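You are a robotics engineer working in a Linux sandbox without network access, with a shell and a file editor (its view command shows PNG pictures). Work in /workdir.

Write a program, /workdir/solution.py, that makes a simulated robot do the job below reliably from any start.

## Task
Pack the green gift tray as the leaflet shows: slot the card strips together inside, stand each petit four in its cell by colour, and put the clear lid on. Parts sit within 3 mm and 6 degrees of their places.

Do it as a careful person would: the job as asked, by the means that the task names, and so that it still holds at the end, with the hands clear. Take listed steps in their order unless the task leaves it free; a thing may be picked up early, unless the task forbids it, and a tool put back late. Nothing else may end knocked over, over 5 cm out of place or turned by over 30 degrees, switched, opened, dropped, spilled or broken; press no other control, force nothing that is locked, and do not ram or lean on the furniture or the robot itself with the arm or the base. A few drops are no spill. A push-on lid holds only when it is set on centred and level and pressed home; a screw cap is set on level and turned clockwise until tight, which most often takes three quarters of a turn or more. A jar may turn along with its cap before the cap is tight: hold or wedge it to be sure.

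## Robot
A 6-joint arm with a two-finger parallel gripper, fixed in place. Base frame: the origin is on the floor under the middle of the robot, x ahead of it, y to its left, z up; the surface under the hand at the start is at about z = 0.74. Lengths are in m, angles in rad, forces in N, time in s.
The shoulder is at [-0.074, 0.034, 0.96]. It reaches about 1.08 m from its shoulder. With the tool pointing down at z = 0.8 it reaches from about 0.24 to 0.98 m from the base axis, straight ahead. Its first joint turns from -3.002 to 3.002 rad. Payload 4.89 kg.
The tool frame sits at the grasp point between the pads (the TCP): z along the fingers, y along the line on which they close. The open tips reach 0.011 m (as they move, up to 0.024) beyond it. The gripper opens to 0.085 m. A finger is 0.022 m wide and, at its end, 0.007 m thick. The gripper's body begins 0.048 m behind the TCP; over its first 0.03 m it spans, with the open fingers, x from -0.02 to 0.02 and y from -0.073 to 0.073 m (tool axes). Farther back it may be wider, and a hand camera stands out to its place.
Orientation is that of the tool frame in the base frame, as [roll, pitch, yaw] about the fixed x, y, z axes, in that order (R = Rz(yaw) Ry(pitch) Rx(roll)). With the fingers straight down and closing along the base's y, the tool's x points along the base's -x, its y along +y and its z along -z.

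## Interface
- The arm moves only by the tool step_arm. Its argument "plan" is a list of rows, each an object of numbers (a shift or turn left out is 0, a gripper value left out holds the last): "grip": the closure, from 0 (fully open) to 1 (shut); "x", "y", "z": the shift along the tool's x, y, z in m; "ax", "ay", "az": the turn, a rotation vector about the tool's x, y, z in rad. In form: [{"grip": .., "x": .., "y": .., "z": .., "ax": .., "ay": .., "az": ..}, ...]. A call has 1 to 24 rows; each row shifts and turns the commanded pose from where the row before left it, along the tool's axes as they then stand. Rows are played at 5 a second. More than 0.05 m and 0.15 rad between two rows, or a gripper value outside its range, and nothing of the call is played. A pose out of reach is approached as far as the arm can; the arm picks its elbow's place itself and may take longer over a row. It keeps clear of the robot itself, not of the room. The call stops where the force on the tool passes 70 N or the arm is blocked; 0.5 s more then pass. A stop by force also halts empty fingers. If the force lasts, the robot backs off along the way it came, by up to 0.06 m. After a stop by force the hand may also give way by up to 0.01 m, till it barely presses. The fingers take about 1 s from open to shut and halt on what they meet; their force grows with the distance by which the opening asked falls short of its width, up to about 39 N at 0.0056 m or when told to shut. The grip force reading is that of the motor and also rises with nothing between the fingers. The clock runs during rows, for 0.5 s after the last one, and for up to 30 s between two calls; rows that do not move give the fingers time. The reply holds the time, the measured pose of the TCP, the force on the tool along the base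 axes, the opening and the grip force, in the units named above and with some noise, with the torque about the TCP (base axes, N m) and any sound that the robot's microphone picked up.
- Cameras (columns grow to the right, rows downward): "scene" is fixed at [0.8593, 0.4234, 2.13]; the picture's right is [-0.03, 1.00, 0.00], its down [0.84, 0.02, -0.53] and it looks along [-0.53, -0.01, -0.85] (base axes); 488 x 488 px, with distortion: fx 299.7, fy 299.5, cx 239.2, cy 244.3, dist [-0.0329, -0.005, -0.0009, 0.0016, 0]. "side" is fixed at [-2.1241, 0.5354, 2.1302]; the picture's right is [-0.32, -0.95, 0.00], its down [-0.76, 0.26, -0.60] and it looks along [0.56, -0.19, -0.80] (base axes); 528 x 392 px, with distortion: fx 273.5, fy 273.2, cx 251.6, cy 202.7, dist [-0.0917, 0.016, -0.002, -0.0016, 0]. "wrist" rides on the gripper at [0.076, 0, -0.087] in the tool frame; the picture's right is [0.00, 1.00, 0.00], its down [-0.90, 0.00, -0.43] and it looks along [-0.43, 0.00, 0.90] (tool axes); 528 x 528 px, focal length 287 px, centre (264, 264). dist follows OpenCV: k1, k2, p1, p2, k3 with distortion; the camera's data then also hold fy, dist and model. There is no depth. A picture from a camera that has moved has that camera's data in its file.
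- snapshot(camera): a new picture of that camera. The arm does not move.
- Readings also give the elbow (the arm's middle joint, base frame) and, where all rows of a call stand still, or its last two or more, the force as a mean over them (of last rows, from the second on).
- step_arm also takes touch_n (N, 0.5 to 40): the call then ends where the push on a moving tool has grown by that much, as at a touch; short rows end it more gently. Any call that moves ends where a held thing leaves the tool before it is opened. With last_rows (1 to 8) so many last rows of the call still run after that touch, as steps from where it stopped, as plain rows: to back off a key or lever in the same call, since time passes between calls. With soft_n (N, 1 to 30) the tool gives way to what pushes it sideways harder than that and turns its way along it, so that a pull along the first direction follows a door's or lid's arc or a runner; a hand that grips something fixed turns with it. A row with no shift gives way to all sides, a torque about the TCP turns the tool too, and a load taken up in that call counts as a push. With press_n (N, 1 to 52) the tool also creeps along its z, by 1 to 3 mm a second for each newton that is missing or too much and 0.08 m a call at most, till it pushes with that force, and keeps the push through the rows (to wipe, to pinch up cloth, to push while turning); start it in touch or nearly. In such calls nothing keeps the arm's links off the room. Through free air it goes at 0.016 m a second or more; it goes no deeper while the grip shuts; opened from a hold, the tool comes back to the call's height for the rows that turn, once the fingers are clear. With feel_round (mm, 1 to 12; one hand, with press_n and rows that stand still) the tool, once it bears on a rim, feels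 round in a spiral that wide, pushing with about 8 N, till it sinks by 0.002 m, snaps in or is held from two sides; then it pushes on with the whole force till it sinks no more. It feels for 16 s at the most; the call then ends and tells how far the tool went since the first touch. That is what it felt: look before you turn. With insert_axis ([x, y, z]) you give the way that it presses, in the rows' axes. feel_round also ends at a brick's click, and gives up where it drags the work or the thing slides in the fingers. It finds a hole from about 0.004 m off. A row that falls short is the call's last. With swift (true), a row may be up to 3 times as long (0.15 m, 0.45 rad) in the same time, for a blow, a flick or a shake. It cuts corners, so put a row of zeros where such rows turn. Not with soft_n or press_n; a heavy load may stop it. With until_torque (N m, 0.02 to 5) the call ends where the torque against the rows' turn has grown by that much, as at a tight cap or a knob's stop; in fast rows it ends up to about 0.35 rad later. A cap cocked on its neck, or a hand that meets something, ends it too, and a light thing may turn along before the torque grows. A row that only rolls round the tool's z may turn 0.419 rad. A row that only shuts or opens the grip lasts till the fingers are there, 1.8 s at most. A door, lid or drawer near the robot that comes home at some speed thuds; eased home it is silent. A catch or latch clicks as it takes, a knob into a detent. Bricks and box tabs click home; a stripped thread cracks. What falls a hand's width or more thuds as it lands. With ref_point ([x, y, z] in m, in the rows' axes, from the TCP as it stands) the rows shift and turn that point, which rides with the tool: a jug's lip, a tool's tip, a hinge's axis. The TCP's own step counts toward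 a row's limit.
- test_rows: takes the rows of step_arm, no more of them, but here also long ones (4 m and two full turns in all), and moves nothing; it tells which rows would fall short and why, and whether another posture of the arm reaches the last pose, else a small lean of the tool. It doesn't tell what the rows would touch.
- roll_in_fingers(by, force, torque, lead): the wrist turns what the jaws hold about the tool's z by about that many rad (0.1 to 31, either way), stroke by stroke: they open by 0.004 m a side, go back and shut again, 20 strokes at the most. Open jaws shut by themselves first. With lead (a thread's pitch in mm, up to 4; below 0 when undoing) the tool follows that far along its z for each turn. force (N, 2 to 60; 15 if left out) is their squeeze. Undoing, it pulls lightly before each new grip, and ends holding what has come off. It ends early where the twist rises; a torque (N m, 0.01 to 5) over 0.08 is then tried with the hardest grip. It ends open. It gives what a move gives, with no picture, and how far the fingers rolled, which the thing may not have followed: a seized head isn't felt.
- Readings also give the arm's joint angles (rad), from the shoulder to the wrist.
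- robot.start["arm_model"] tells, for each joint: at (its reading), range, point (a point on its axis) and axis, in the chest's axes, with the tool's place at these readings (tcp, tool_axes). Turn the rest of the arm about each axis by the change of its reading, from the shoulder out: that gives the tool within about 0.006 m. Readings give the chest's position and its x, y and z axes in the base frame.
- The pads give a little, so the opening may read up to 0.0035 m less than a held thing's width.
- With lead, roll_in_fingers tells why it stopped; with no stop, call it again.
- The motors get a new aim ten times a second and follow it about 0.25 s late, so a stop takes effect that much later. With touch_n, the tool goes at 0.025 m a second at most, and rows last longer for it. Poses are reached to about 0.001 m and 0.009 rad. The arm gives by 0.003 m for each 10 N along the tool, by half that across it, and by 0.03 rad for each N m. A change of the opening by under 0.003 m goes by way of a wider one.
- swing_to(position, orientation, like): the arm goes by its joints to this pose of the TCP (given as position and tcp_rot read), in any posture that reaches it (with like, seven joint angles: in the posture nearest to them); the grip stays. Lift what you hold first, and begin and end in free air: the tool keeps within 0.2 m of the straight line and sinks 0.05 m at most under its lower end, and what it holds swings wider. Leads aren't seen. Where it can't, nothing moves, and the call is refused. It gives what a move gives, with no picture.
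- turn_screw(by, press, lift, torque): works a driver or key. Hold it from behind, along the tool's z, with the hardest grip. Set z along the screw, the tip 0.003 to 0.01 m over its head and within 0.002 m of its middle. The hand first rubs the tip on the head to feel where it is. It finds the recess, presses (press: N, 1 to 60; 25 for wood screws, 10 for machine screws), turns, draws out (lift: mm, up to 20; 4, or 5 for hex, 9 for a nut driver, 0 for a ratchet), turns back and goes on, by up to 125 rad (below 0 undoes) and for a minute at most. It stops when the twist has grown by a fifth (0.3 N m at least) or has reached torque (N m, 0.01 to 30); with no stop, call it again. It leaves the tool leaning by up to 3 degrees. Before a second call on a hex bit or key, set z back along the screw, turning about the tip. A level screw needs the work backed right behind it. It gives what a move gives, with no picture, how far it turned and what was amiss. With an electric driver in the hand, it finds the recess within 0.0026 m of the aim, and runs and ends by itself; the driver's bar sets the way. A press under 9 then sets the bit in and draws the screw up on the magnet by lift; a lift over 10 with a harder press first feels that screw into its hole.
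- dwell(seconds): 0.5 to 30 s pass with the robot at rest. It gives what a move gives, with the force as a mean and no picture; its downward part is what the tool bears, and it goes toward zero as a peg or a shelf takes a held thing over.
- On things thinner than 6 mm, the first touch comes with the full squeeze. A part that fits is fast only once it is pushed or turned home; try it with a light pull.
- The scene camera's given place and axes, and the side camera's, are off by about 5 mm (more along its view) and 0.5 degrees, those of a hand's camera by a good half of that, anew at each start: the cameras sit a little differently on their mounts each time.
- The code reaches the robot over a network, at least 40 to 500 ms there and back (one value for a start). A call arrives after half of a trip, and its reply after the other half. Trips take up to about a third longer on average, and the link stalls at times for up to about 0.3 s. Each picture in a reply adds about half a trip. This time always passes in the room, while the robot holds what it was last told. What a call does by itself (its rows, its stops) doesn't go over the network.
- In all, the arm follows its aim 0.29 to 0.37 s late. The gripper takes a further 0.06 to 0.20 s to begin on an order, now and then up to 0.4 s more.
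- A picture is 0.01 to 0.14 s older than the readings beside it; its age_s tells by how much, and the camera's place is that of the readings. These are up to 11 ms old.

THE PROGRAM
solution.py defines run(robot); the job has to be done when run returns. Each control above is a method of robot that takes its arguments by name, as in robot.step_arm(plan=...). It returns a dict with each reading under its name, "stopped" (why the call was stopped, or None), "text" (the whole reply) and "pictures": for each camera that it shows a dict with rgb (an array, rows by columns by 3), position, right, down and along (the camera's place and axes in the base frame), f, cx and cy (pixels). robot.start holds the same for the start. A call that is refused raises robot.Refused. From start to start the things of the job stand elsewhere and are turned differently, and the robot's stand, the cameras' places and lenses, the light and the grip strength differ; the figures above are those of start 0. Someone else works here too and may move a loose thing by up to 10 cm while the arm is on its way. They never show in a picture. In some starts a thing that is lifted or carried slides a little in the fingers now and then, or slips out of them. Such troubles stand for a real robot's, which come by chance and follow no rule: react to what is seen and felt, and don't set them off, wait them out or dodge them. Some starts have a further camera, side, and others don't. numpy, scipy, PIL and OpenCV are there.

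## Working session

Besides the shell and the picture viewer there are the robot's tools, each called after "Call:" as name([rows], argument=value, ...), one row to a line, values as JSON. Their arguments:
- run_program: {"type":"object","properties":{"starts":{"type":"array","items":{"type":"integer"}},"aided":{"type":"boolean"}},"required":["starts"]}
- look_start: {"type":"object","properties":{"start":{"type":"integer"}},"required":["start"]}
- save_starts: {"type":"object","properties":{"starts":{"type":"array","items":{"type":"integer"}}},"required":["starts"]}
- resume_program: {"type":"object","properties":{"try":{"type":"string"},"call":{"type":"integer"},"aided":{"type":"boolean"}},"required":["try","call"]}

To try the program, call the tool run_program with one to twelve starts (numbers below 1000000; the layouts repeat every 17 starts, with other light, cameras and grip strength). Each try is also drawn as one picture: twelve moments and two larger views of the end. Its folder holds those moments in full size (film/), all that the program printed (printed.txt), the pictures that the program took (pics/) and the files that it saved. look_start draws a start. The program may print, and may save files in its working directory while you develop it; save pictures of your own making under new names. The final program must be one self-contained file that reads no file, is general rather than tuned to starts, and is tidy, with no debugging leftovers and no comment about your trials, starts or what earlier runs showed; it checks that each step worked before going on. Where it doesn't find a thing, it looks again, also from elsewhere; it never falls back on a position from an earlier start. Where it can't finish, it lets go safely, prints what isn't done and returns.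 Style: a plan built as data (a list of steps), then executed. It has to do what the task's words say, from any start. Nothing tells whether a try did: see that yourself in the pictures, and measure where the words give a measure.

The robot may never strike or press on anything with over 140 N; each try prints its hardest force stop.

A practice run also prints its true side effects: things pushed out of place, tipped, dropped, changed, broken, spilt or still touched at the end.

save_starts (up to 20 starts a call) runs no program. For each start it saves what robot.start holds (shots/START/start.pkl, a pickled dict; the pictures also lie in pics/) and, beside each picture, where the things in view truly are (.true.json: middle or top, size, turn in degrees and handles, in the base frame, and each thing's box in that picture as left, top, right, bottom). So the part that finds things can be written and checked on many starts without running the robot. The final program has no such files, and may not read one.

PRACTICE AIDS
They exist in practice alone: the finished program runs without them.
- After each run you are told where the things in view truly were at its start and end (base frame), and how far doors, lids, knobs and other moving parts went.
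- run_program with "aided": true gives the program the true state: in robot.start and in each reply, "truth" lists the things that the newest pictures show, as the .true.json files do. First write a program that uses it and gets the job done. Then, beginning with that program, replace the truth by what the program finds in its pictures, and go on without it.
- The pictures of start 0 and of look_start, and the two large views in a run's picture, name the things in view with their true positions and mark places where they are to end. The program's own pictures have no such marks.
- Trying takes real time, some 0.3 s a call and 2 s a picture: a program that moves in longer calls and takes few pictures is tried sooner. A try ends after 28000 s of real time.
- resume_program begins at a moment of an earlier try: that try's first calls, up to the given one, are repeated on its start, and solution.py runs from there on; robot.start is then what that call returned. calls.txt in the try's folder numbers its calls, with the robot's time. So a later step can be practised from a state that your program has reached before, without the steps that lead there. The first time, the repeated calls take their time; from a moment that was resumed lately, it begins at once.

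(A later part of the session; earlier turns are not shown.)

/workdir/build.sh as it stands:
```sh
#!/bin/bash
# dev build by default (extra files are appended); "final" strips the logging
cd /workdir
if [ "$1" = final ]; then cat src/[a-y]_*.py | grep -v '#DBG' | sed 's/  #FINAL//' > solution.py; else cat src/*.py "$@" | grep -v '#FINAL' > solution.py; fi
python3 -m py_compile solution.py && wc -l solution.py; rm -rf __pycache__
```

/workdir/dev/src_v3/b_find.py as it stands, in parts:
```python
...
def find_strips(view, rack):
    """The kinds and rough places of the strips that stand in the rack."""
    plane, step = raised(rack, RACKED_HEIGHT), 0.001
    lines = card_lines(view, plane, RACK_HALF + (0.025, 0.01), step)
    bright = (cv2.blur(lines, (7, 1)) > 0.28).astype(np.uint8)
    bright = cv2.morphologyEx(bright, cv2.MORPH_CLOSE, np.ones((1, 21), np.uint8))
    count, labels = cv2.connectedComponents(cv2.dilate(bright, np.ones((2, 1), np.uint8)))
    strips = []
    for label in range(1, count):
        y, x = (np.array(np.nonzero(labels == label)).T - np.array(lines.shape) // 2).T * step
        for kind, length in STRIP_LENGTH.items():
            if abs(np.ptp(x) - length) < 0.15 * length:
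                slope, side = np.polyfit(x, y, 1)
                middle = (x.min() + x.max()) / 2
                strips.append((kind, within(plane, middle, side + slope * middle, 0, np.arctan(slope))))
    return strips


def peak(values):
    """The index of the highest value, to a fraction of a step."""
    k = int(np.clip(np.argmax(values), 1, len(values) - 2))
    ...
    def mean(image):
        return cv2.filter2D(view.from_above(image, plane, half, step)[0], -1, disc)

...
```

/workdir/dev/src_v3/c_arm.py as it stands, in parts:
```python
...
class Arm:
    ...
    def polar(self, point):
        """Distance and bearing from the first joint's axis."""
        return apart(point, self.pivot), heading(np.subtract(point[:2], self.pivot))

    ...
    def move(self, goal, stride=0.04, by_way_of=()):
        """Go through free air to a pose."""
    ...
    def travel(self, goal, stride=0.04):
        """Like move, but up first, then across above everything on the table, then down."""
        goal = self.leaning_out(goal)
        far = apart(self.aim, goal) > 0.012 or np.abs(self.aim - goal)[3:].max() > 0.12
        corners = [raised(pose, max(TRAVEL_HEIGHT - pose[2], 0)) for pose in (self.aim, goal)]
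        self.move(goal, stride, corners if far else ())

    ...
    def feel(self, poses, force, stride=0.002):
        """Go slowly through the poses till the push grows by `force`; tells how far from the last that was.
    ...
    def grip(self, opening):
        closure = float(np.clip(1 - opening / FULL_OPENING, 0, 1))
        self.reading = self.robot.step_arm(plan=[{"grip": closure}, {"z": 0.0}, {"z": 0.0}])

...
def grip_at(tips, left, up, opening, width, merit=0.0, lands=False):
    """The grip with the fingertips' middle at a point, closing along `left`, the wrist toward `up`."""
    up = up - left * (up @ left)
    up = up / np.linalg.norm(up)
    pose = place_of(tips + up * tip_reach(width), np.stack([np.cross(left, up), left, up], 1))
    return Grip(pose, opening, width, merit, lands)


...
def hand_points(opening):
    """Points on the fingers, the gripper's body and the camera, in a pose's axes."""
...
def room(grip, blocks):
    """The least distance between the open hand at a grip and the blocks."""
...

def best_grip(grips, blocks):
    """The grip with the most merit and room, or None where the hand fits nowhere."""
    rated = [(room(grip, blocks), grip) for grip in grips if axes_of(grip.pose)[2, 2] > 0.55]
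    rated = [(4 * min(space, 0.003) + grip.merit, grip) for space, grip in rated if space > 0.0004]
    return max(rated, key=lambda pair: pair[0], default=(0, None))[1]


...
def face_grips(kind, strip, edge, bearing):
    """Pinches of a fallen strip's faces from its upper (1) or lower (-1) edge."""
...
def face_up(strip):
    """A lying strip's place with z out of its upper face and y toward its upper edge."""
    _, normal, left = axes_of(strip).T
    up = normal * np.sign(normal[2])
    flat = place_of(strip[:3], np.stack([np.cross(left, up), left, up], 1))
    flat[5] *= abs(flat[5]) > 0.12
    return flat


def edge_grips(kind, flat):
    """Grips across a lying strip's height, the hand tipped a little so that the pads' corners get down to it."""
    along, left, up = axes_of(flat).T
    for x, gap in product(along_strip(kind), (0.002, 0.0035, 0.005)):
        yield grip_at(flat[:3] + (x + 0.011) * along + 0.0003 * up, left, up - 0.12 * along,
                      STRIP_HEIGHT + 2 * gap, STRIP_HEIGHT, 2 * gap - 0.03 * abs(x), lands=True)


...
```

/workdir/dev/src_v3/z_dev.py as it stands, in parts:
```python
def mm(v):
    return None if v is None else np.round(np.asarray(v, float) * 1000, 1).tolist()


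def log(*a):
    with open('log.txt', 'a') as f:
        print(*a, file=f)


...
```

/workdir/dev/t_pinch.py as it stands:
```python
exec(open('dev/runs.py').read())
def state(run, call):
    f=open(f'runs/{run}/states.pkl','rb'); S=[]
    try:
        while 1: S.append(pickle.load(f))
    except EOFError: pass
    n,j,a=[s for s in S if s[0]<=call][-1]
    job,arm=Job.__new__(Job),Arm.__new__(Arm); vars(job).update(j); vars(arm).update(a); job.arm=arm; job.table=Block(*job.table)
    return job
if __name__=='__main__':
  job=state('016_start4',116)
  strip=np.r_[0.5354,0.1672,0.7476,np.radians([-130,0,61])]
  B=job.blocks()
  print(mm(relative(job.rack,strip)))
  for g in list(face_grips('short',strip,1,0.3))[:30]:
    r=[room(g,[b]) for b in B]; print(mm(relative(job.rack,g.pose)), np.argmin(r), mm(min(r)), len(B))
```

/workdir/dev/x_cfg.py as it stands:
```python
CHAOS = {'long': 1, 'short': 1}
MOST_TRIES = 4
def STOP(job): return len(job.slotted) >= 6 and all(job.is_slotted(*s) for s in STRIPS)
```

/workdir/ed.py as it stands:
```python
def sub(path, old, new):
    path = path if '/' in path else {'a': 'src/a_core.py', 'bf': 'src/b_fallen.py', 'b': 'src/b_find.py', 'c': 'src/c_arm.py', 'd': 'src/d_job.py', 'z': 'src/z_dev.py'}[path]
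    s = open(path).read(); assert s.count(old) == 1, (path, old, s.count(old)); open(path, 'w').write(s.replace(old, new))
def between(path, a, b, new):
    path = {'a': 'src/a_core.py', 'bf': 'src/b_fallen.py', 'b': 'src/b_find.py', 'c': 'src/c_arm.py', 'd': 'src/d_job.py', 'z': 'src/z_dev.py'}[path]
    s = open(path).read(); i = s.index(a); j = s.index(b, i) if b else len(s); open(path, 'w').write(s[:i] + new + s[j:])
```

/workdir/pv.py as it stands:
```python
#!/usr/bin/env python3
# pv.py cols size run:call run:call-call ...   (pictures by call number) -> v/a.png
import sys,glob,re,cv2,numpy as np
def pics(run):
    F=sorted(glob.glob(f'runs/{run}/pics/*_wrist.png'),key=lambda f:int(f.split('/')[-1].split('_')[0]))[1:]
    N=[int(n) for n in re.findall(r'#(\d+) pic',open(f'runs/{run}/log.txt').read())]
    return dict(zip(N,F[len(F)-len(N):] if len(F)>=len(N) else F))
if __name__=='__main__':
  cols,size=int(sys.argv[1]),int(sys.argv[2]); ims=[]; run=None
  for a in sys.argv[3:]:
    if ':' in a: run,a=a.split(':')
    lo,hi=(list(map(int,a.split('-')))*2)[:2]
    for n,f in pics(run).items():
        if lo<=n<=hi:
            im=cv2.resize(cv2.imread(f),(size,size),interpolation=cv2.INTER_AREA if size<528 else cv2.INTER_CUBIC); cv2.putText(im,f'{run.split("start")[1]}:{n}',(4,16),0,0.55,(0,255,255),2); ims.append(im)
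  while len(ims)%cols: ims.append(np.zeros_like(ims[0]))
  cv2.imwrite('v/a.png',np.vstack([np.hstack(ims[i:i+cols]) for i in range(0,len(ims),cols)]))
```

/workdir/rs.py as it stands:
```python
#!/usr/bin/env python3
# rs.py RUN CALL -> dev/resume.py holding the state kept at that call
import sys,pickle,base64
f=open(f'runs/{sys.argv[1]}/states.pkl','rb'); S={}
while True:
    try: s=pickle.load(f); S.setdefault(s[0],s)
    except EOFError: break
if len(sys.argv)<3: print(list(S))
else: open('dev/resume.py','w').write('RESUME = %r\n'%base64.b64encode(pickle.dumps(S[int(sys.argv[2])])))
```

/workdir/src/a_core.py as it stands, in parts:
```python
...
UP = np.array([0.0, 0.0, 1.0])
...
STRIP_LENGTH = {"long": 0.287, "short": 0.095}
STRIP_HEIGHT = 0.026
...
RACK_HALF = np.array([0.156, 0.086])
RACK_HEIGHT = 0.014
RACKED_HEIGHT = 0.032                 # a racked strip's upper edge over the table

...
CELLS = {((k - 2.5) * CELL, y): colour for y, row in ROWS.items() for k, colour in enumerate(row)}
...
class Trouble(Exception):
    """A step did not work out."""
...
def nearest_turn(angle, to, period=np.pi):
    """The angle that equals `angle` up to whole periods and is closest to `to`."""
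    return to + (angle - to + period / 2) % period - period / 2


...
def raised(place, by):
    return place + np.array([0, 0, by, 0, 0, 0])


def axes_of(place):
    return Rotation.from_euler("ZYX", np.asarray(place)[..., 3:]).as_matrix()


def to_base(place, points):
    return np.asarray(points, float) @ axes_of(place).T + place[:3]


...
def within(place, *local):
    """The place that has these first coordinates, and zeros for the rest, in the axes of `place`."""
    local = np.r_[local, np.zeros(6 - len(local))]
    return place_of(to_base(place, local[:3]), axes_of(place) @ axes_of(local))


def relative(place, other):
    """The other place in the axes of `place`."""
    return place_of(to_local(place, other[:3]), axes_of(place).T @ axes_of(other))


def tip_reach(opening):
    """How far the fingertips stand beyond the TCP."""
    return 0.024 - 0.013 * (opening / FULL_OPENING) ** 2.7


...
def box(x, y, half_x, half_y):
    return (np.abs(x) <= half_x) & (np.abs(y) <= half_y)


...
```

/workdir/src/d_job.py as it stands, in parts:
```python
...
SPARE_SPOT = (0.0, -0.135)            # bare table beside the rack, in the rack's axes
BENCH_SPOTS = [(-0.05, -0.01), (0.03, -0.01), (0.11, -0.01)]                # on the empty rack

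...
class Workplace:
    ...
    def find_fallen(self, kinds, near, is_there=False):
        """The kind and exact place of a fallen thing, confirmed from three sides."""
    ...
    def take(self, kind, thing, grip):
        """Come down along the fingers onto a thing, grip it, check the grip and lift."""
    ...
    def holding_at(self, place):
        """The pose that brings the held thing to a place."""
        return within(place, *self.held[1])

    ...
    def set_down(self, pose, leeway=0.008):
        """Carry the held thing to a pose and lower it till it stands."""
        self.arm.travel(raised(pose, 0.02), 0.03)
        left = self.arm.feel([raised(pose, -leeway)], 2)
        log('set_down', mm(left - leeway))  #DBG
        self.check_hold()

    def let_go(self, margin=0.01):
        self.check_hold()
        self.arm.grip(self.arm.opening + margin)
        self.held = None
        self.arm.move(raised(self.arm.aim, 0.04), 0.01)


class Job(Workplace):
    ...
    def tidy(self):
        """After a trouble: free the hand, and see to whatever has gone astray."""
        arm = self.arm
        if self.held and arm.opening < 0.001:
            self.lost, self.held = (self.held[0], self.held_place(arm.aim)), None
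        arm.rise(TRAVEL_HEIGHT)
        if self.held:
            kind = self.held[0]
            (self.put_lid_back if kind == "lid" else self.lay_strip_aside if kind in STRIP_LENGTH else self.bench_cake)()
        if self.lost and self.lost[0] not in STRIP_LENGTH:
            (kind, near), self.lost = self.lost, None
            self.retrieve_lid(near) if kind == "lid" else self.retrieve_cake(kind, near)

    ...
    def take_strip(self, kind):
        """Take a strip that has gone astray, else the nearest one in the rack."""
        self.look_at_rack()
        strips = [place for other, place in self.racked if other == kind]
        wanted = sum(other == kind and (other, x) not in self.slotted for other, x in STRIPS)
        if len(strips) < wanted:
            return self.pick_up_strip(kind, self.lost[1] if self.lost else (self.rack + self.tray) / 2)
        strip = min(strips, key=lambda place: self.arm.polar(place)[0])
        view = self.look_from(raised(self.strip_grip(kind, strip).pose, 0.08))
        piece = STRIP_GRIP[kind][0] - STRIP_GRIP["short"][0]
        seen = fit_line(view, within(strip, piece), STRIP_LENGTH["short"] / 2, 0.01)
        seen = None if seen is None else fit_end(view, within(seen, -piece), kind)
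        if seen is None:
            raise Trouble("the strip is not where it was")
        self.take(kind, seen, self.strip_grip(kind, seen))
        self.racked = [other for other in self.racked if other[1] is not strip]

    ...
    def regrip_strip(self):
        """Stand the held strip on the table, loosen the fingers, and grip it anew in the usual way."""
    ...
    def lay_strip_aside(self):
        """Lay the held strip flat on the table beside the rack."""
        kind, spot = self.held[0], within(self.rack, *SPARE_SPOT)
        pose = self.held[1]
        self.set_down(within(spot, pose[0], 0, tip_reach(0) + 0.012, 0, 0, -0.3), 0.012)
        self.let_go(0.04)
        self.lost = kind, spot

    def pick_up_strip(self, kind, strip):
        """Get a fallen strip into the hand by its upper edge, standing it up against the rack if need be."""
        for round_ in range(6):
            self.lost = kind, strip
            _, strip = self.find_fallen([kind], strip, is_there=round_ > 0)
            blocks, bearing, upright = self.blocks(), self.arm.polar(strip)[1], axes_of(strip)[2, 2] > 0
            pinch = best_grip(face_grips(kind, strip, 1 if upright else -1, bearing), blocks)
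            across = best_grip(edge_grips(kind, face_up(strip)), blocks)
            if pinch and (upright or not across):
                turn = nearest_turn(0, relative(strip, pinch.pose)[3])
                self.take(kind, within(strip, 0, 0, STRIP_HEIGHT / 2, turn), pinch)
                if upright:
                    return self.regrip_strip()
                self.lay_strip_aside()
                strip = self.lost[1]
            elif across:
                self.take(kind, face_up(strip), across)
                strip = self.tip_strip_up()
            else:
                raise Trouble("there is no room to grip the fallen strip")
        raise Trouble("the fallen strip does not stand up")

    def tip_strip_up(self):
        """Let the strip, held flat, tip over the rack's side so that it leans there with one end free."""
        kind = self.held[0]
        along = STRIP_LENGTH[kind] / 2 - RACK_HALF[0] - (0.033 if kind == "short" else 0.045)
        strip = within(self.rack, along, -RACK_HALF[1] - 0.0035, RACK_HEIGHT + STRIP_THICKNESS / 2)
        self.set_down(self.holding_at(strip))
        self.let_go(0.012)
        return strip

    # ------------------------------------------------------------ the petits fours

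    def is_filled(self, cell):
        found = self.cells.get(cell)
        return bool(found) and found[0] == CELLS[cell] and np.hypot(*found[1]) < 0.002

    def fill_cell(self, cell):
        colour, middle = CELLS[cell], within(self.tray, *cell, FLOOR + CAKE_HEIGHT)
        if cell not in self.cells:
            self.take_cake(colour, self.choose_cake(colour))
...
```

```bash
cd /workdir && awk '/take short \[486.8, 386.5/{f=NR} {a[NR]=$0} END{for(i=f-9;i<f+36;i++) print substr(a[i],1,175)}' runs/025_start11/log.txt
```

```text
  #175 pic
fit_rack 1.0
rack [535.7, 338.0, 985.6] sss
  #176 t423.6 n8  [487.3, 387.5, 862.1] [-3.138, 0.0, -2.196] F [-0.2, 0.1, -0.8] T [0.01, 0.0, -0.01] w 0.0118 0.0 mean force: [0.25, 0.1, -0.01]
  #177 pic
fit_end 13.0 -0.9
  #178 t425.9 n3  [487.4, 387.5, 862.2] [-3.138, 0.0, -2.196] F [0.0, -0.5, -0.7] T [-0.03, 0.03, -0.02] w 0.0137 0.0 mean force: [0.16, 0.04, -0.18]
  #179 t427.6 n4  [485.3, 383.3, 809.7] [-3.138, -0.002, -2.204] F [0.4, 0.1, -0.6] T [0.0, 0.0, -0.03] w 0.0137 0.0 mean force: [0.26, 0.0, -0.15]
  #180 t429.6 n8 {'touch_n': 2.5} [486.6, 386.7, 795.4] [-3.138, -0.002, -2.204] F [0.7, 0.3, 0.9] T [-0.01, -0.01, -0.02] w 0.0137 0.0 stopped in row 6: the force on the tool
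take short [486.8, 386.5, 780.5, 939.2, 0.0, 0.0] 0.014 left 14.9
TROUBLE the fingers met something on the way down
==== tidy
  #181 t431.4 n5  [487.4, 385.9, 848.8] [-3.138, -0.002, -2.204] F [0.6, -0.8, -0.5] T [0.02, -0.01, 0.02] w 0.0137 0.1 mean force: [-0.11, -0.21, 0.42]
==== slot in the short strip at 0 mm
  #182 t433.8 n8  [547.7, 353.6, 1048.8] [3.138, 0.002, -2.154] F [-0.3, -0.6, -0.3] T [-0.01, -0.03, -0.02] w 0.0137 0.0 mean force: [-0.3, -0.04, 0.55]
  #183 pic
fit_rack 1.0
rack [535.8, 337.7, 985.3] sss
  #184 t436.8 n8  [485.4, 386.2, 860.6] [-3.141, -0.004, -2.201] F [0.4, -0.4, 0.1] T [0.01, -0.02, 0.01] w 0.0137 0.0 mean force: [-0.04, -0.07, -0.38]
  #185 pic
fit_end 11.3 -0.3
  #186 t438.5 n3  [485.4, 386.1, 860.7] [-3.141, -0.004, -2.201] F [0.2, 0.4, -0.4] T [-0.02, -0.04, -0.04] w 0.0137 0.1 mean force: [0.09, 0.06, 0.06]
  #187 t440.1 n4  [487.8, 387.4, 808.0] [-3.141, -0.004, -2.201] F [-0.9, 0.0, 0.4] T [0.0, 0.02, 0.03] w 0.0137 0.1 mean force: [0.06, 0.09, -0.03]
  #188 t442.6 n8 {'touch_n': 2.5} [485.8, 386.2, 779.7] [-3.141, -0.004, -2.201] F [-0.1, 0.3, 0.0] T [0.01, -0.01, 0.0] w 0.0137 0.7 
  feel [-1.1, -0.2, -0.8, 2.8, 4.0, -0.6]
take short [486.9, 386.4, 780.5, 937.8, 0.0, 0.0] 0.014 left 0.0
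  #189 t444.4 n3  [486.9, 386.3, 779.7] [-3.141, -0.004, -2.199] F [0.9, -0.5, -0.9] T [-0.01, -0.03, 0.09] w 0.0037 24.3 mean force: [0.25, -0.21, 0.03]
  #190 t446.1 n7  [486.2, 386.8, 791.8] [-3.141, -0.004, -2.201] F [0.5, -0.6, -0.1] T [0.0, -0.02, 0.02] w 0.0037 28.9 stopped in row 5: the held thing left the tool; the com
TROUBLE stopped in row 5: the held thing left the tool; the commanded pose is now the measured one
==== tidy
  #191 t447.9 n5  [487.2, 384.8, 850.0] [-3.141, -0.004, -2.201] F [-0.3, -0.2, -0.4] T [0.02, -0.01, -0.01] w 0.0037 28.5 mean force: [-0.3, -0.29, 0.34]
CHAOS drop short row 11 of 13
  #192 t451.7 n13  [661.8, 285.6, 797.7] [-2.84, 0.002, -2.161] F [0.9, -0.9, 0.0] T [0.01, 0.01, -0.02] w 0.0154 0.0 mean force: [0.09, -0.07, -0.15]
  #193 t452.9 n2  [651.4, 292.9, 834.8] [-2.84, 0.002, -2.161] F [-0.8, -1.1, 0.7] T [0.0, -0.01, 0.0] w 0.0154 0.1 
  #194 t454.6 n3  [651.6, 293.0, 834.9] [-2.84, 0.002, -2.161] F [-1.1, 0.3, -0.6] T [-0.01, -0.01, -0.03] w 0.0002 23.7 mean force: [-0.29, 0.04, 0.02]
TROUBLE stopped: the held thing left the tool
==== tidy
  #195 t456.0 n3  [651.4, 292.2, 850.9] [-2.84, 0.002, -2.161] F [0.5, -0.2, 0.5] T [0.0, 0.03, 0.0] w 0.0002 23.0 mean force: [-0.06, 0.03, 0.11]
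==== slot in the short strip at 0 mm
  #196 t458.4 n8  [547.9, 355.2, 1050.9] [3.14, 0.002, -2.15] F [0.8, 0.3, 0.1] T [-0.03, 0.0, -0.01] w 0.0002 23.5 mean force: [-0.66, 0.13, 0.35]
  #197 pic
fit_rack 1.0
rack [531.4, 341.3, 988.2] s
  #198 t461.6 n3  [547.9, 355.1, 1050.8] [3.14, 0.002, -2.15] F [-0.5, 0.1, -0.2] T [0.0, 0.02, 0.03] w 0.0847 0.1 mean force: [-0.09, -0.16, 0.14]
  #199 t465.2 n14  [656.0, 257.3, 949.7] [3.14, 0.005, -0.602] F [0.1, 0.1, 0.3] T [-0.02, 0.0, 0.02] w 0.0847 0.1 mean force: [0.49, -0.34, 0.13]
```

```bash
cd /workdir && ./pv.py 4 480 025_start11:175-185 025_start11:197-204 && python3 -c "
import cv2; im=cv2.imread('v/a.png'); print(im.shape)"
```

```text
(960, 1920, 3)
```

View /workdir/v/a.png

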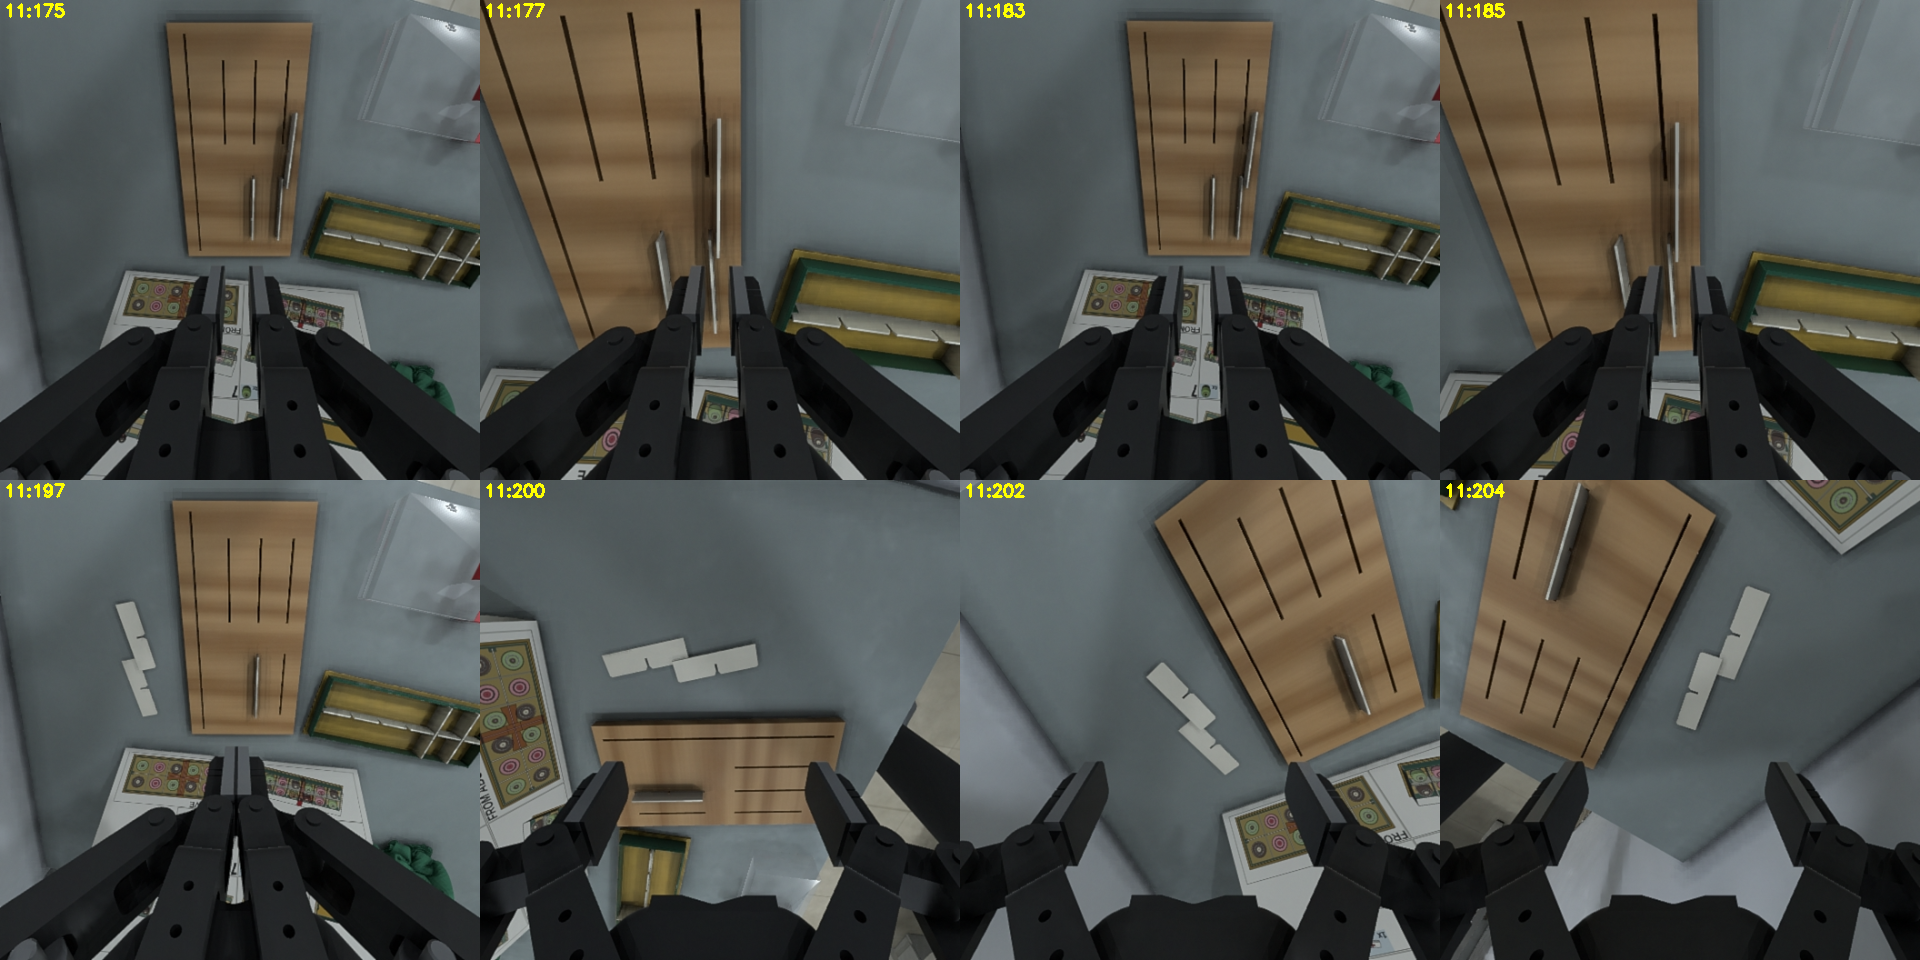

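```bash
cd /workdir && python3 - <<'E'
__name__='x'
exec(open('dev/t_pinch.py').read())
for run in sorted(glob.glob('runs/025_*')+glob.glob('runs/016_*')):
    run=run[5:]
    f=open(f'runs/{run}/states.pkl','rb'); S=[]
    try:
        while 1: S.append(pickle.load(f))
    except EOFError: pass
    j=[s[1] for s in S if len(s[1]['racked'])>=4][0]
    print(run,[(k[0],*np.round(relative(j['rack'],p)[[0,1,3]]*1e3).astype(int).tolist()) for k,p in j['racked']])
E
```

```text
016_start1 [('l', -1, -63, 3), ('s', -70, -19, 6), ('s', -71, 21, 4), ('s', 70, 21, 0), ('s', -70, 61, 5), ('s', 69, 61, 4)]
016_start2 [('s', -70, -19, 5), ('s', -70, 21, -2), ('s', 70, 21, 2), ('s', -71, 61, 0), ('s', 68, 61, 1)]
016_start3 [('s', -70, -19, 6), ('s', -70, 21, 3), ('s', 69, 21, 11), ('s', -70, 61, 4), ('s', 69, 61, 2)]
016_start4 [('s', -71, -19, -2), ('s', 70, 21, 3), ('s', -72, 21, 2), ('s', -71, 61, 0), ('s', 69, 61, 2)]
016_start9 [('s', -70, -19, 7), ('s', -70, 21, 5), ('s', 70, 21, 2), ('s', -70, 61, 1), ('s', 70, 61, -6)]
025_start10 [('s', -70, -19, 8), ('s', -71, 21, -5), ('s', 70, 21, 0), ('s', -70, 61, -1), ('s', 68, 61, 0)]
025_start11 [('s', -71, -19, 6), ('s', -70, 21, 5), ('s', 68, 21, 3), ('s', -71, 61, 0), ('s', 69, 61, 2)]
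025_start5 [('s', -70, -19, 3), ('s', -70, 21, -2), ('s', 72, 21, 5), ('s', -71, 61, 1), ('s', 69, 61, 0)]
025_start6 [('s', -70, -19, 0), ('s', -70, 21, 5), ('s', 70, 21, 7), ('s', -70, 61, 1), ('s', 69, 61, 5)]
025_start7 [('s', -71, -19, 3), ('s', -71, 21, -3), ('s', 70, 21, -6), ('s', -71, 61, -2), ('s', 70, 61, 1)]
025_start8 [('s', -71, -19, -4), ('s', -70, 21, 0), ('s', 69, 21, 6), ('s', -71, 61, 0), ('s', 69, 61, 4)]
```

```bash
cd /workdir && python3 - <<'E'
import json,glob,numpy as np
seen=set()
for d in sorted(glob.glob('shots/*')):
    T=[]
    for f in glob.glob(d+'/pics/*scene*.true.json'):
        j=json.load(open(f)); T=j if isinstance(j,list) else j.get('things',j)
    L=[x for x in T if x['name'].startswith('long')]; S=[x for x in T if x['name'].startswith('short')]
    if not L: print(d,'no long'); continue
    c=np.array(L[0].get('centre',L[0].get('middle'))[:2]); y=np.radians(L[0]['yaw']); h=np.arctan2(c[1],c[0]); y=h+(y-h+np.pi/2)%np.pi-np.pi/2
    R=np.array([[np.cos(y),np.sin(y)],[-np.sin(y),np.cos(y)]])
    k=tuple(sorted(tuple(np.round(R@(np.array(s['centre'][:2])-c)*100).astype(int).tolist()) for s in S))
    if k not in seen: print(d,k)
    seen.add(k)
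print(len(glob.glob('shots/*')))
E
python3 - <<'E'
from ed import *
sub('a','RACKED_HEIGHT = 0.032 ','GROOVES = {"long": [(0.0, -0.063)], "short": list(product((-0.07, 0.07), (-0.019, 0.021, 0.061)))}\nRACKED_HEIGHT = 0.032 ')
sub('b','''that stand in the rack."""
    plane, step = raised(rack''','''that stand in the rack's grooves."""
    plane, step = raised(rack''')
between('b','        for kind, length in STRIP_LENGTH.items():','    return strips','''        middle = (x.min() + x.max()) / 2
        for kind, length in STRIP_LENGTH.items():
            in_groove = any(box(middle - gx, y.mean() - gy, 0.008, 0.004) for gx, gy in GROOVES[kind])
            if in_groove and abs(np.ptp(x) - length) < 0.15 * length:
                slope, side = np.polyfit(x, y, 1)
                strips.append((kind, within(plane, middle, side + slope * middle, 0, np.arctan(slope))))
''')
between('d','    def pick_up_strip(','    # ------------------------------------------------------------ the petits','''    def pick_up_strip(self, kind, strip):
        """Get a fallen strip into the hand by its upper edge; tells whether there was room for that."""
        for round_ in range(6):
            self.lost = kind, strip
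            _, strip = self.find_fallen([kind], strip, is_there=round_ > 0)
            blocks, bearing, upright = self.blocks(), self.arm.polar(strip)[1], axes_of(strip)[2, 2] > 0
            pinch = best_grip(face_grips(kind, strip, 1 if upright else -1, bearing), blocks)
            across = best_grip(edge_grips(kind, face_up(strip)), blocks)
            if pinch and (upright or not across):
                turn = nearest_turn(0, relative(strip, pinch.pose)[3])
                self.take(kind, within(strip, 0, 0, STRIP_HEIGHT / 2, turn), pinch)
                if upright:
                    self.regrip_strip()
                    return True
                self.lay_strip_aside()
                strip = self.lost[1]
            elif across:
                self.take(kind, face_up(strip), across)
                strip = self.lean_strip_on_rack()
            else:
                strip = self.drag_strip(kind, face_up(strip), blocks)
                if strip is None:
                    return False
        raise Trouble("the fallen strip does not stand up")

    def lean_strip_on_rack(self):
        """Lean the strip, held across its height, on the rack's side with one end free."""
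        along = STRIP_LENGTH[self.held[0]] / 2 - RACK_HALF[0] - 0.04
        strip = within(self.rack, along, -RACK_HALF[1] - 0.0035, 0.015, 0, 0, 0.75)
        self.set_down(self.holding_at(strip))
        self.arm.move(raised(self.arm.aim, 0.0015))
        self.let_go(0.005)
        return strip

    def drag_strip(self, kind, flat, blocks):
        """Pull a lying strip, under the shut fingers, to where they fit beside it; gives that place or None."""
        arm = self.arm
        for x, shift in product((0, -0.03, 0.03), DRAGS):
            goal = within(flat, *shift)
            start, end = (grip_at(to_base(place, (x, 0, 0.003)), axes_of(flat)[:, 1], UP, 0, 0) for place in (flat, goal))
            if min(room(start, blocks), room(end, blocks)) > 0.001 and best_grip(edge_grips(kind, goal), blocks):
                arm.grip(0)
                arm.travel(raised(start.pose, 0.02))
                arm.feel([raised(start.pose, -0.006)], 2)
                arm.move(raised(arm.aim, -0.0007))
                arm.move(arm.aim + np.r_[(goal - flat)[:3], 0, 0, 0], 0.003)
                arm.move(raised(arm.aim, 0.02))
                return goal
        return None

''')
sub('d','''        if len(strips) < wanted:
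            return self.pick_up_strip(kind, self.lost[1] if self.lost else (self.rack + self.tray) / 2)
''','''        if len(strips) < wanted and self.pick_up_strip(kind, self.lost[1] if self.lost else self.rack):
            return
        if not strips:
            raise Trouble("there is no room to grip the fallen strip")
''')
sub('d','''BENCH_SPOTS = [''','''DRAGS = [(0, 0.018), (0, -0.018), (0, 0.028), (0, -0.028), (0.06, 0), (-0.06, 0)]    # in a lying strip's axes
BENCH_SPOTS = [''')
E
./rs.py 025_start7; ./rs.py 025_start8;  ./rs.py 025_start10
```

```text
shots/0 ((-7, 12), (7, 9), (7, 13))
shots/1 ((-7, 5), (-7, 9), (-7, 13), (7, 9), (7, 13))
shots/10 ((-7, 4), (-7, 8), (-7, 13), (7, 8), (7, 12))
shots/11 ((-7, 5), (-7, 8), (-7, 12), (7, 8), (7, 12))
shots/12 ((-7, 9), (-7, 13), (7, 9), (7, 13))
shots/13 ((-7, 5), (-7, 8), (-7, 13), (7, 9), (7, 12))
shots/14 ((-7, 4), (-7, 8), (-7, 12), (7, 8), (7, 12))
shots/15 ((-7, 5), (-7, 9), (-7, 12), (7, 8), (7, 13))
shots/16 ((-7, 4), (-7, 9), (-7, 12), (7, 9), (7, 13))
shots/2 ((-7, 4), (-7, 8), (-7, 12), (7, 9), (7, 13))
shots/4 ((-7, 5), (-7, 8), (-7, 12), (7, 9), (7, 12))
shots/5 ((-7, 5), (-7, 8), (-7, 13), (7, 8), (7, 12))
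shots/7 ((-7, 4), (-7, 8), (-7, 12), (7, 9), (7, 12))
shots/8 ((-7, 5), (-7, 9), (-7, 12), (7, 9), (7, 12))
shots/9 ((-7, 4), (-7, 9), (-7, 13), (7, 9), (7, 13))
17
[0, 23, 24, 48, 59, 96, 107, 141, 158]
[0, 23, 34, 67, 83]
[0, 24, 35, 74, 85, 118, 134]
```

```bash
cd /workdir && python3 - <<'E'
from ed import *
sub('d','''        along = STRIP_LENGTH[self.held[0]] / 2 - RACK_HALF[0] - 0.04
''','''        kind = self.held[0]
        along = STRIP_LENGTH[kind] / 2 - RACK_HALF[0] - (0.033 if kind == "short" else 0.045)
''')
E
cat > dev/x_one.py <<'E'
MOST_TRIES = 3
_N = []
def STOP(job):
    _N.append(len(job.slotted) + sum(job.is_filled(c) for c in CELLS))
    return _N[-1] > _N[0]
E
cat > sl.sh <<'E'
#!/bin/bash
# short log
grep -v '^  #\|^  feel\|^fit_\|^slots\|^tray\|^inspect\|^  line\|^mount\|^offset\|^survey\|^  level\|^ring\|^in hand' runs/$1/log.txt | cut -c1-${3:-125} | tail -${2:-40}
E
chmod +x sl.sh; ./rs.py 025_start7 141 && ./build.sh dev/resume.py dev/x_one.py
```

```text
1745 solution.py
```

Call:
resume_program(try="025_start7", call=141)

```text
start 7: the program ran to its end; ended at 615 s after 97 calls; force stops 0; side effects: none; picture: runs/026_start7/film.png
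truly, at the start (base frame, m): green gift tray middle [0.466, 0.397, 0.752], turned -44.0 degrees; long card strip middle [0.698, 0.1, 0.759], turned 43.0 degrees; short card strip middle [0.562, 0.143, 0.759], turned 43.0 degrees; short card strip middle [0.589, 0.114, 0.759], turned 43.0 degrees; short card strip middle [0.616, 0.085, 0.759], turned 43.0 degrees; short card strip middle [0.664, 0.239, 0.759], turned 43.0 degrees; short card strip middle [0.691, 0.21, 0.759], turned 43.0 degrees; brown chocolate petit four middle [0.012, 0.636, 0.757], turned -90.0 degrees; pink raspberry petit four middle [0.089, 0.472, 0.757], turned -139.0 degrees; green pistachio petit four middle [0.133, 0.419, 0.757], turned 58.0 degrees; brown chocolate petit four middle [0.144, 0.591, 0.761], turned -111.0 degrees; pink raspberry petit four middle [0.192, 0.549, 0.761], turned 0.0 degrees; green pistachio petit four middle [0.222, 0.468, 0.761], turned 47.0 degrees; green pistachio petit four middle [0.286, 0.541, 0.761], turned -45.0 degrees; pink raspberry petit four middle [0.244, 0.583, 0.761], turned -45.0 degrees; brown chocolate petit four middle [0.202, 0.626, 0.761], turned -45.0 degrees
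truly, at the end (base frame, m): green gift tray middle [0.545, 0.422, 0.752], turned -44.0 degrees; long card strip middle [0.545, 0.421, 0.757], turned -44.0 degrees; short card strip middle [0.476, 0.487, 0.757], turned 47.0 degrees; short card strip middle [0.586, 0.117, 0.759], turned 42.0 degrees; short card strip middle [0.613, 0.087, 0.759], turned 42.0 degrees; short card strip middle [0.663, 0.241, 0.759], turned 42.0 degrees; short card strip middle [0.69, 0.211, 0.759], turned 42.0 degrees; brown chocolate petit four middle [0.012, 0.636, 0.757], turned -90.0 degrees; pink raspberry petit four middle [0.089, 0.472, 0.757], turned -139.0 degrees; green pistachio petit four middle [0.133, 0.419, 0.757], turned 58.0 degrees; brown chocolate petit four middle [0.144, 0.591, 0.761], turned -111.0 degrees; pink raspberry petit four middle [0.192, 0.549, 0.761], turned 0.0 degrees; green pistachio petit four middle [0.222, 0.468, 0.761], turned 47.0 degrees; green pistachio petit four middle [0.286, 0.541, 0.761], turned -45.0 degrees; pink raspberry petit four middle [0.244, 0.583, 0.761], turned -45.0 degrees; brown chocolate petit four middle [0.202, 0.626, 0.761], turned -45.0 degrees
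tries {'slot in the short strip at -96 mm': 2}
```

```bash
cd /workdir && ./sl.sh $(ls runs | tail -1); ./rs.py 025_start8 67 && ./build.sh dev/resume.py dev/x_one.py
```

```text
==== slot in the short strip at -96 mm
rack [651.1, 149.3, 737.2] ssss
fit 3 short [614.8, -16.1, 740.2] [41.0, -2.0, -89.0] up [-0.66, 0.75, 0.02] 0.18493271445477477
fit 3 short [614.6, -16.8, 740.3] [42.0, -0.0, -89.0] up [-0.67, 0.74, 0.02] 0.18249347063803767
fit 3 short [623.6, -25.9, 740.0] [-138.0, -0.0, 89.0] up [-0.67, 0.74, 0.01] 0.2090191627278469
take short [629.6, -20.3, 763.6, 740.0, -119.2, 0.0] 0.03 left 11.4
TROUBLE the fingers met something on the way down
==== tidy
==== slot in the short strip at -96 mm
rack [651.5, 149.3, 738.0] ssss
fit 3 short [623.1, -26.0, 740.1] [-138.0, 2.0, 91.0] up [-0.67, 0.74, -0.02] 0.19015288365249158
fit 3 short [623.6, -26.0, 740.2] [-138.0, -1.0, 90.0] up [-0.67, 0.74, 0.01] 0.2107666912094425
take short [603.2, -44.6, 764.0, 738.9, -110.5, -0.0] 0.033 left 3.5
set_down -2.7
fit 3 short [607.1, -13.7, 749.5] [42.0, -1.0, -49.0] up [-0.51, 0.55, 0.66] 0.15092303761064474
take short [576.1, -33.6, 772.1, 732.3, -16.1, -250.3] 0.014 left 0.0
set_down -1.6
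short_of 0.0
1745 solution.py
```

Call:
resume_program(try="025_start8", call=67)

```text
start 8: the program ran to its end; ended at 376 s after 84 calls; force stops 0; side effects: none; picture: runs/027_start8/film.png
truly, at the start (base frame, m): green gift tray middle [0.488, 0.473, 0.752], turned -44.0 degrees; long card strip middle [0.677, 0.162, 0.759], turned 34.0 degrees; short card strip middle [0.55, 0.227, 0.759], turned 34.0 degrees; short card strip middle [0.572, 0.194, 0.759], turned 34.0 degrees; short card strip middle [0.594, 0.161, 0.759], turned 34.0 degrees; short card strip middle [0.666, 0.305, 0.759], turned 34.0 degrees; short card strip middle [0.688, 0.272, 0.759], turned 34.0 degrees; brown chocolate petit four middle [0.038, 0.607, 0.757], turned 174.0 degrees; pink raspberry petit four middle [0.092, 0.502, 0.757], turned -38.0 degrees; green pistachio petit four middle [0.177, 0.535, 0.761], turned 75.0 degrees; brown chocolate petit four middle [0.069, 0.727, 0.757], turned -40.0 degrees; pink raspberry petit four middle [0.122, 0.624, 0.761], turned -79.0 degrees; green pistachio petit four middle [0.244, 0.569, 0.761], turned -45.0 degrees; green pistachio petit four middle [0.286, 0.612, 0.761], turned -45.0 degrees; pink raspberry petit four middle [0.244, 0.654, 0.761], turned -45.0 degrees; brown chocolate petit four middle [0.127, 0.802, 0.757], turned -160.0 degrees
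truly, at the end (base frame, m): green gift tray middle [0.489, 0.473, 0.752], turned -44.0 degrees; long card strip middle [0.489, 0.472, 0.757], turned -44.0 degrees; short card strip middle [0.551, 0.231, 0.759], turned 33.0 degrees; short card strip middle [0.572, 0.199, 0.759], turned 33.0 degrees; short card strip middle [0.594, 0.165, 0.759], turned 33.0 degrees; short card strip middle [0.667, 0.31, 0.759], turned 33.0 degrees; short card strip middle [0.689, 0.277, 0.759], turned 33.0 degrees; brown chocolate petit four middle [0.038, 0.607, 0.757], turned 174.0 degrees; pink raspberry petit four middle [0.092, 0.502, 0.757], turned -38.0 degrees; green pistachio petit four middle [0.177, 0.535, 0.761], turned 75.0 degrees; brown chocolate petit four middle [0.069, 0.727, 0.757], turned -40.0 degrees; pink raspberry petit four middle [0.122, 0.624, 0.761], turned -79.0 degrees; green pistachio petit four middle [0.244, 0.569, 0.761], turned -45.0 degrees; green pistachio petit four middle [0.286, 0.612, 0.761], turned -45.0 degrees; pink raspberry petit four middle [0.244, 0.654, 0.761], turned -45.0 degrees; brown chocolate petit four middle [0.127, 0.802, 0.757], turned -160.0 degrees
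tries {'slot in the long strip at 0 mm': 2}
```

```bash
cd /workdir && ./sl.sh $(ls runs | tail -1)
```

```text
==== slot in the long strip at 0 mm
rack [641.7, 216.5, 586.4] sssss
fit 3 long [653.9, 106.0, 740.1] [-147.0, -2.0, 101.0] up [-0.55, 0.82, -0.19] 0.16572643035451848
fit 3 long [648.5, 102.9, 742.5] [-147.0, -0.0, 82.0] up [-0.54, 0.83, 0.14] 0.17052007587960402
take long [547.0, 32.1, 766.4, 565.1, -114.1, 142.2] 0.036 left 3.2
TROUBLE the fingers did not get the long one
==== tidy
==== slot in the long strip at 0 mm
rack [641.8, 219.4, 577.6] sssss
fit 3 long [660.4, 86.6, 740.0] [19.0, -0.0, -82.0] up [-0.32, 0.94, 0.15] 0.17848943468735948
fit 3 long [661.6, 87.2, 740.0] [19.0, 1.0, -87.0] up [-0.32, 0.95, 0.06] 0.17786663693816207
take long [653.9, 84.7, 763.7, 325.0, -107.9, 0.0] 0.036 left 3.4
set_down -3.1
fit 3 long [641.5, 113.2, 749.2] [33.0, -0.0, -49.0] up [-0.42, 0.63, 0.65] 0.1323811848340916
take long [541.3, 55.2, 771.8, 577.3, -5.0, -257.6] 0.014 left 0.0
set_down -5.6
short_of -0.0
```

```bash
cd /workdir && python3 - <<'E'
from ed import *
sub('c','''def best_grip(grips, blocks):
    """The grip with the most merit and room, or None where the hand fits nowhere."""
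    rated = [(room(grip, blocks), grip) for grip in grips if axes_of(grip.pose)[2, 2] > 0.55]
    rated = [(4 * min(space, 0.003) + grip.merit, grip) for space, grip in rated if space > 0.0004]''','''def best_grip(grips, blocks, least=0.0004):
    """The grip with the most merit and room, or None where the hand fits nowhere."""
    rated = [(room(grip, blocks), grip) for grip in grips if axes_of(grip.pose)[2, 2] > 0.55]
    rated = [(4 * min(space, 0.003) + grip.merit, grip) for space, grip in rated if space > least]''')
sub('c','abs(flat[5]) > 0.12','abs(flat[5]) > 0.25')
E
grep -n "def edge_grips" -A8 src/c_arm.py; grep -n "def room" -A12 src/c_arm.py; python3 - <<'E'
__name__='x'
exec(open('dev/t_pinch.py').read())
job=state('025_start7',141)
for y in (-0.098,-0.106,-0.11,-0.114,-0.12,-0.13):
    flat=within(job.rack,-0.1,y,0.001)
    G=list(edge_grips('short',flat)); B=job.blocks()
    print(y,[mm(room(g,B)) for g in G[6:9]], [mm(room(g,B[-5:-4])) for g in G[6:9]])
E
```

```text
203:def edge_grips(kind, flat):
204-    """Grips across a lying strip's height, the hand tipped a little so that the pads' corners get down to it."""
205-    along, left, up = axes_of(flat).T
206-    for x, gap in product(along_strip(kind), (0.002, 0.0035, 0.005)):
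207-        yield grip_at(flat[:3] + (x + 0.011) * along + 0.0003 * up, left, up - 0.12 * along,
208-                      STRIP_HEIGHT + 2 * gap, STRIP_HEIGHT, 2 * gap - 0.03 * abs(x), lands=True)
209-
210-
211-def cake_grips(middle, axis, bearing):
149:def room(grip, blocks):
150-    """The least distance between the open hand at a grip and the blocks."""
151-    points = to_base(grip.pose, hand_points(grip.opening) + (0.003 * grip.lands + tip_reach(0) - tip_reach(grip.width)) * UP)
152-    least = np.inf
153-    for block in blocks:
154-        local = to_local(block.place, points)
155-        out = np.abs(local[:, :2]) - block.half
156-        aside = np.hypot(*np.maximum(out, 0).T) + np.minimum(out.max(1), 0) - block.radius
157-        least = min(least, np.maximum(aside, local[:, 2]).min())
158-    return least
159-
160-
161-def best_grip(grips, blocks, least=0.0004):
-0.098 [-10.5, -11.0, -11.0] [3.0, 3.0, 3.0]
-0.106 [-3.0, -4.5, -6.0] [3.0, 3.0, 3.0]
-0.11 [0.0, -1.1, -2.0] [3.0, 3.0, 3.0]
-0.114 [3.0, 2.5, 1.0] [3.0, 3.0, 3.0]
-0.12 [3.0, 3.0, 3.0] [3.0, 3.0, 3.0]
-0.13 [3.0, 3.0, 3.0] [3.0, 3.0, 3.0]
```

```bash
cd /workdir && python3 - <<'E'
from ed import *
sub('c','def best_grip(grips, blocks, least=0.0004):','def best_grip(grips, blocks):')
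sub('c','if space > least]','if space > 0.0004]')
sub('c','''    points = to_base(grip.pose, hand_points(grip.opening) + (0.003 * grip.lands + tip_reach(0) - tip_reach(grip.width)) * UP)
''','''    spare = 0.003 * grip.lands
    lift = spare + tip_reach(0) - tip_reach(grip.width)
    points = to_base(grip.pose, hand_points(grip.opening + 2 * spare) + lift * UP)
''')
sub('d','DRAGS = [(0, 0.018), (0, -0.018), (0, 0.028), (0, -0.028), (0.06, 0), (-0.06, 0)]    # in a lying strip\'s axes','DRAGS = [(0, 0.028), (0, -0.028), (0, 0.015), (0, -0.015), (0.06, 0), (-0.06, 0)]    # in a lying strip\'s axes')
E
echo "SEED = 1" >> dev/x_cfg.py; ./build.sh dev/x_cfg.py dev/x_chaos.py
```

```text
1778 solution.py
```

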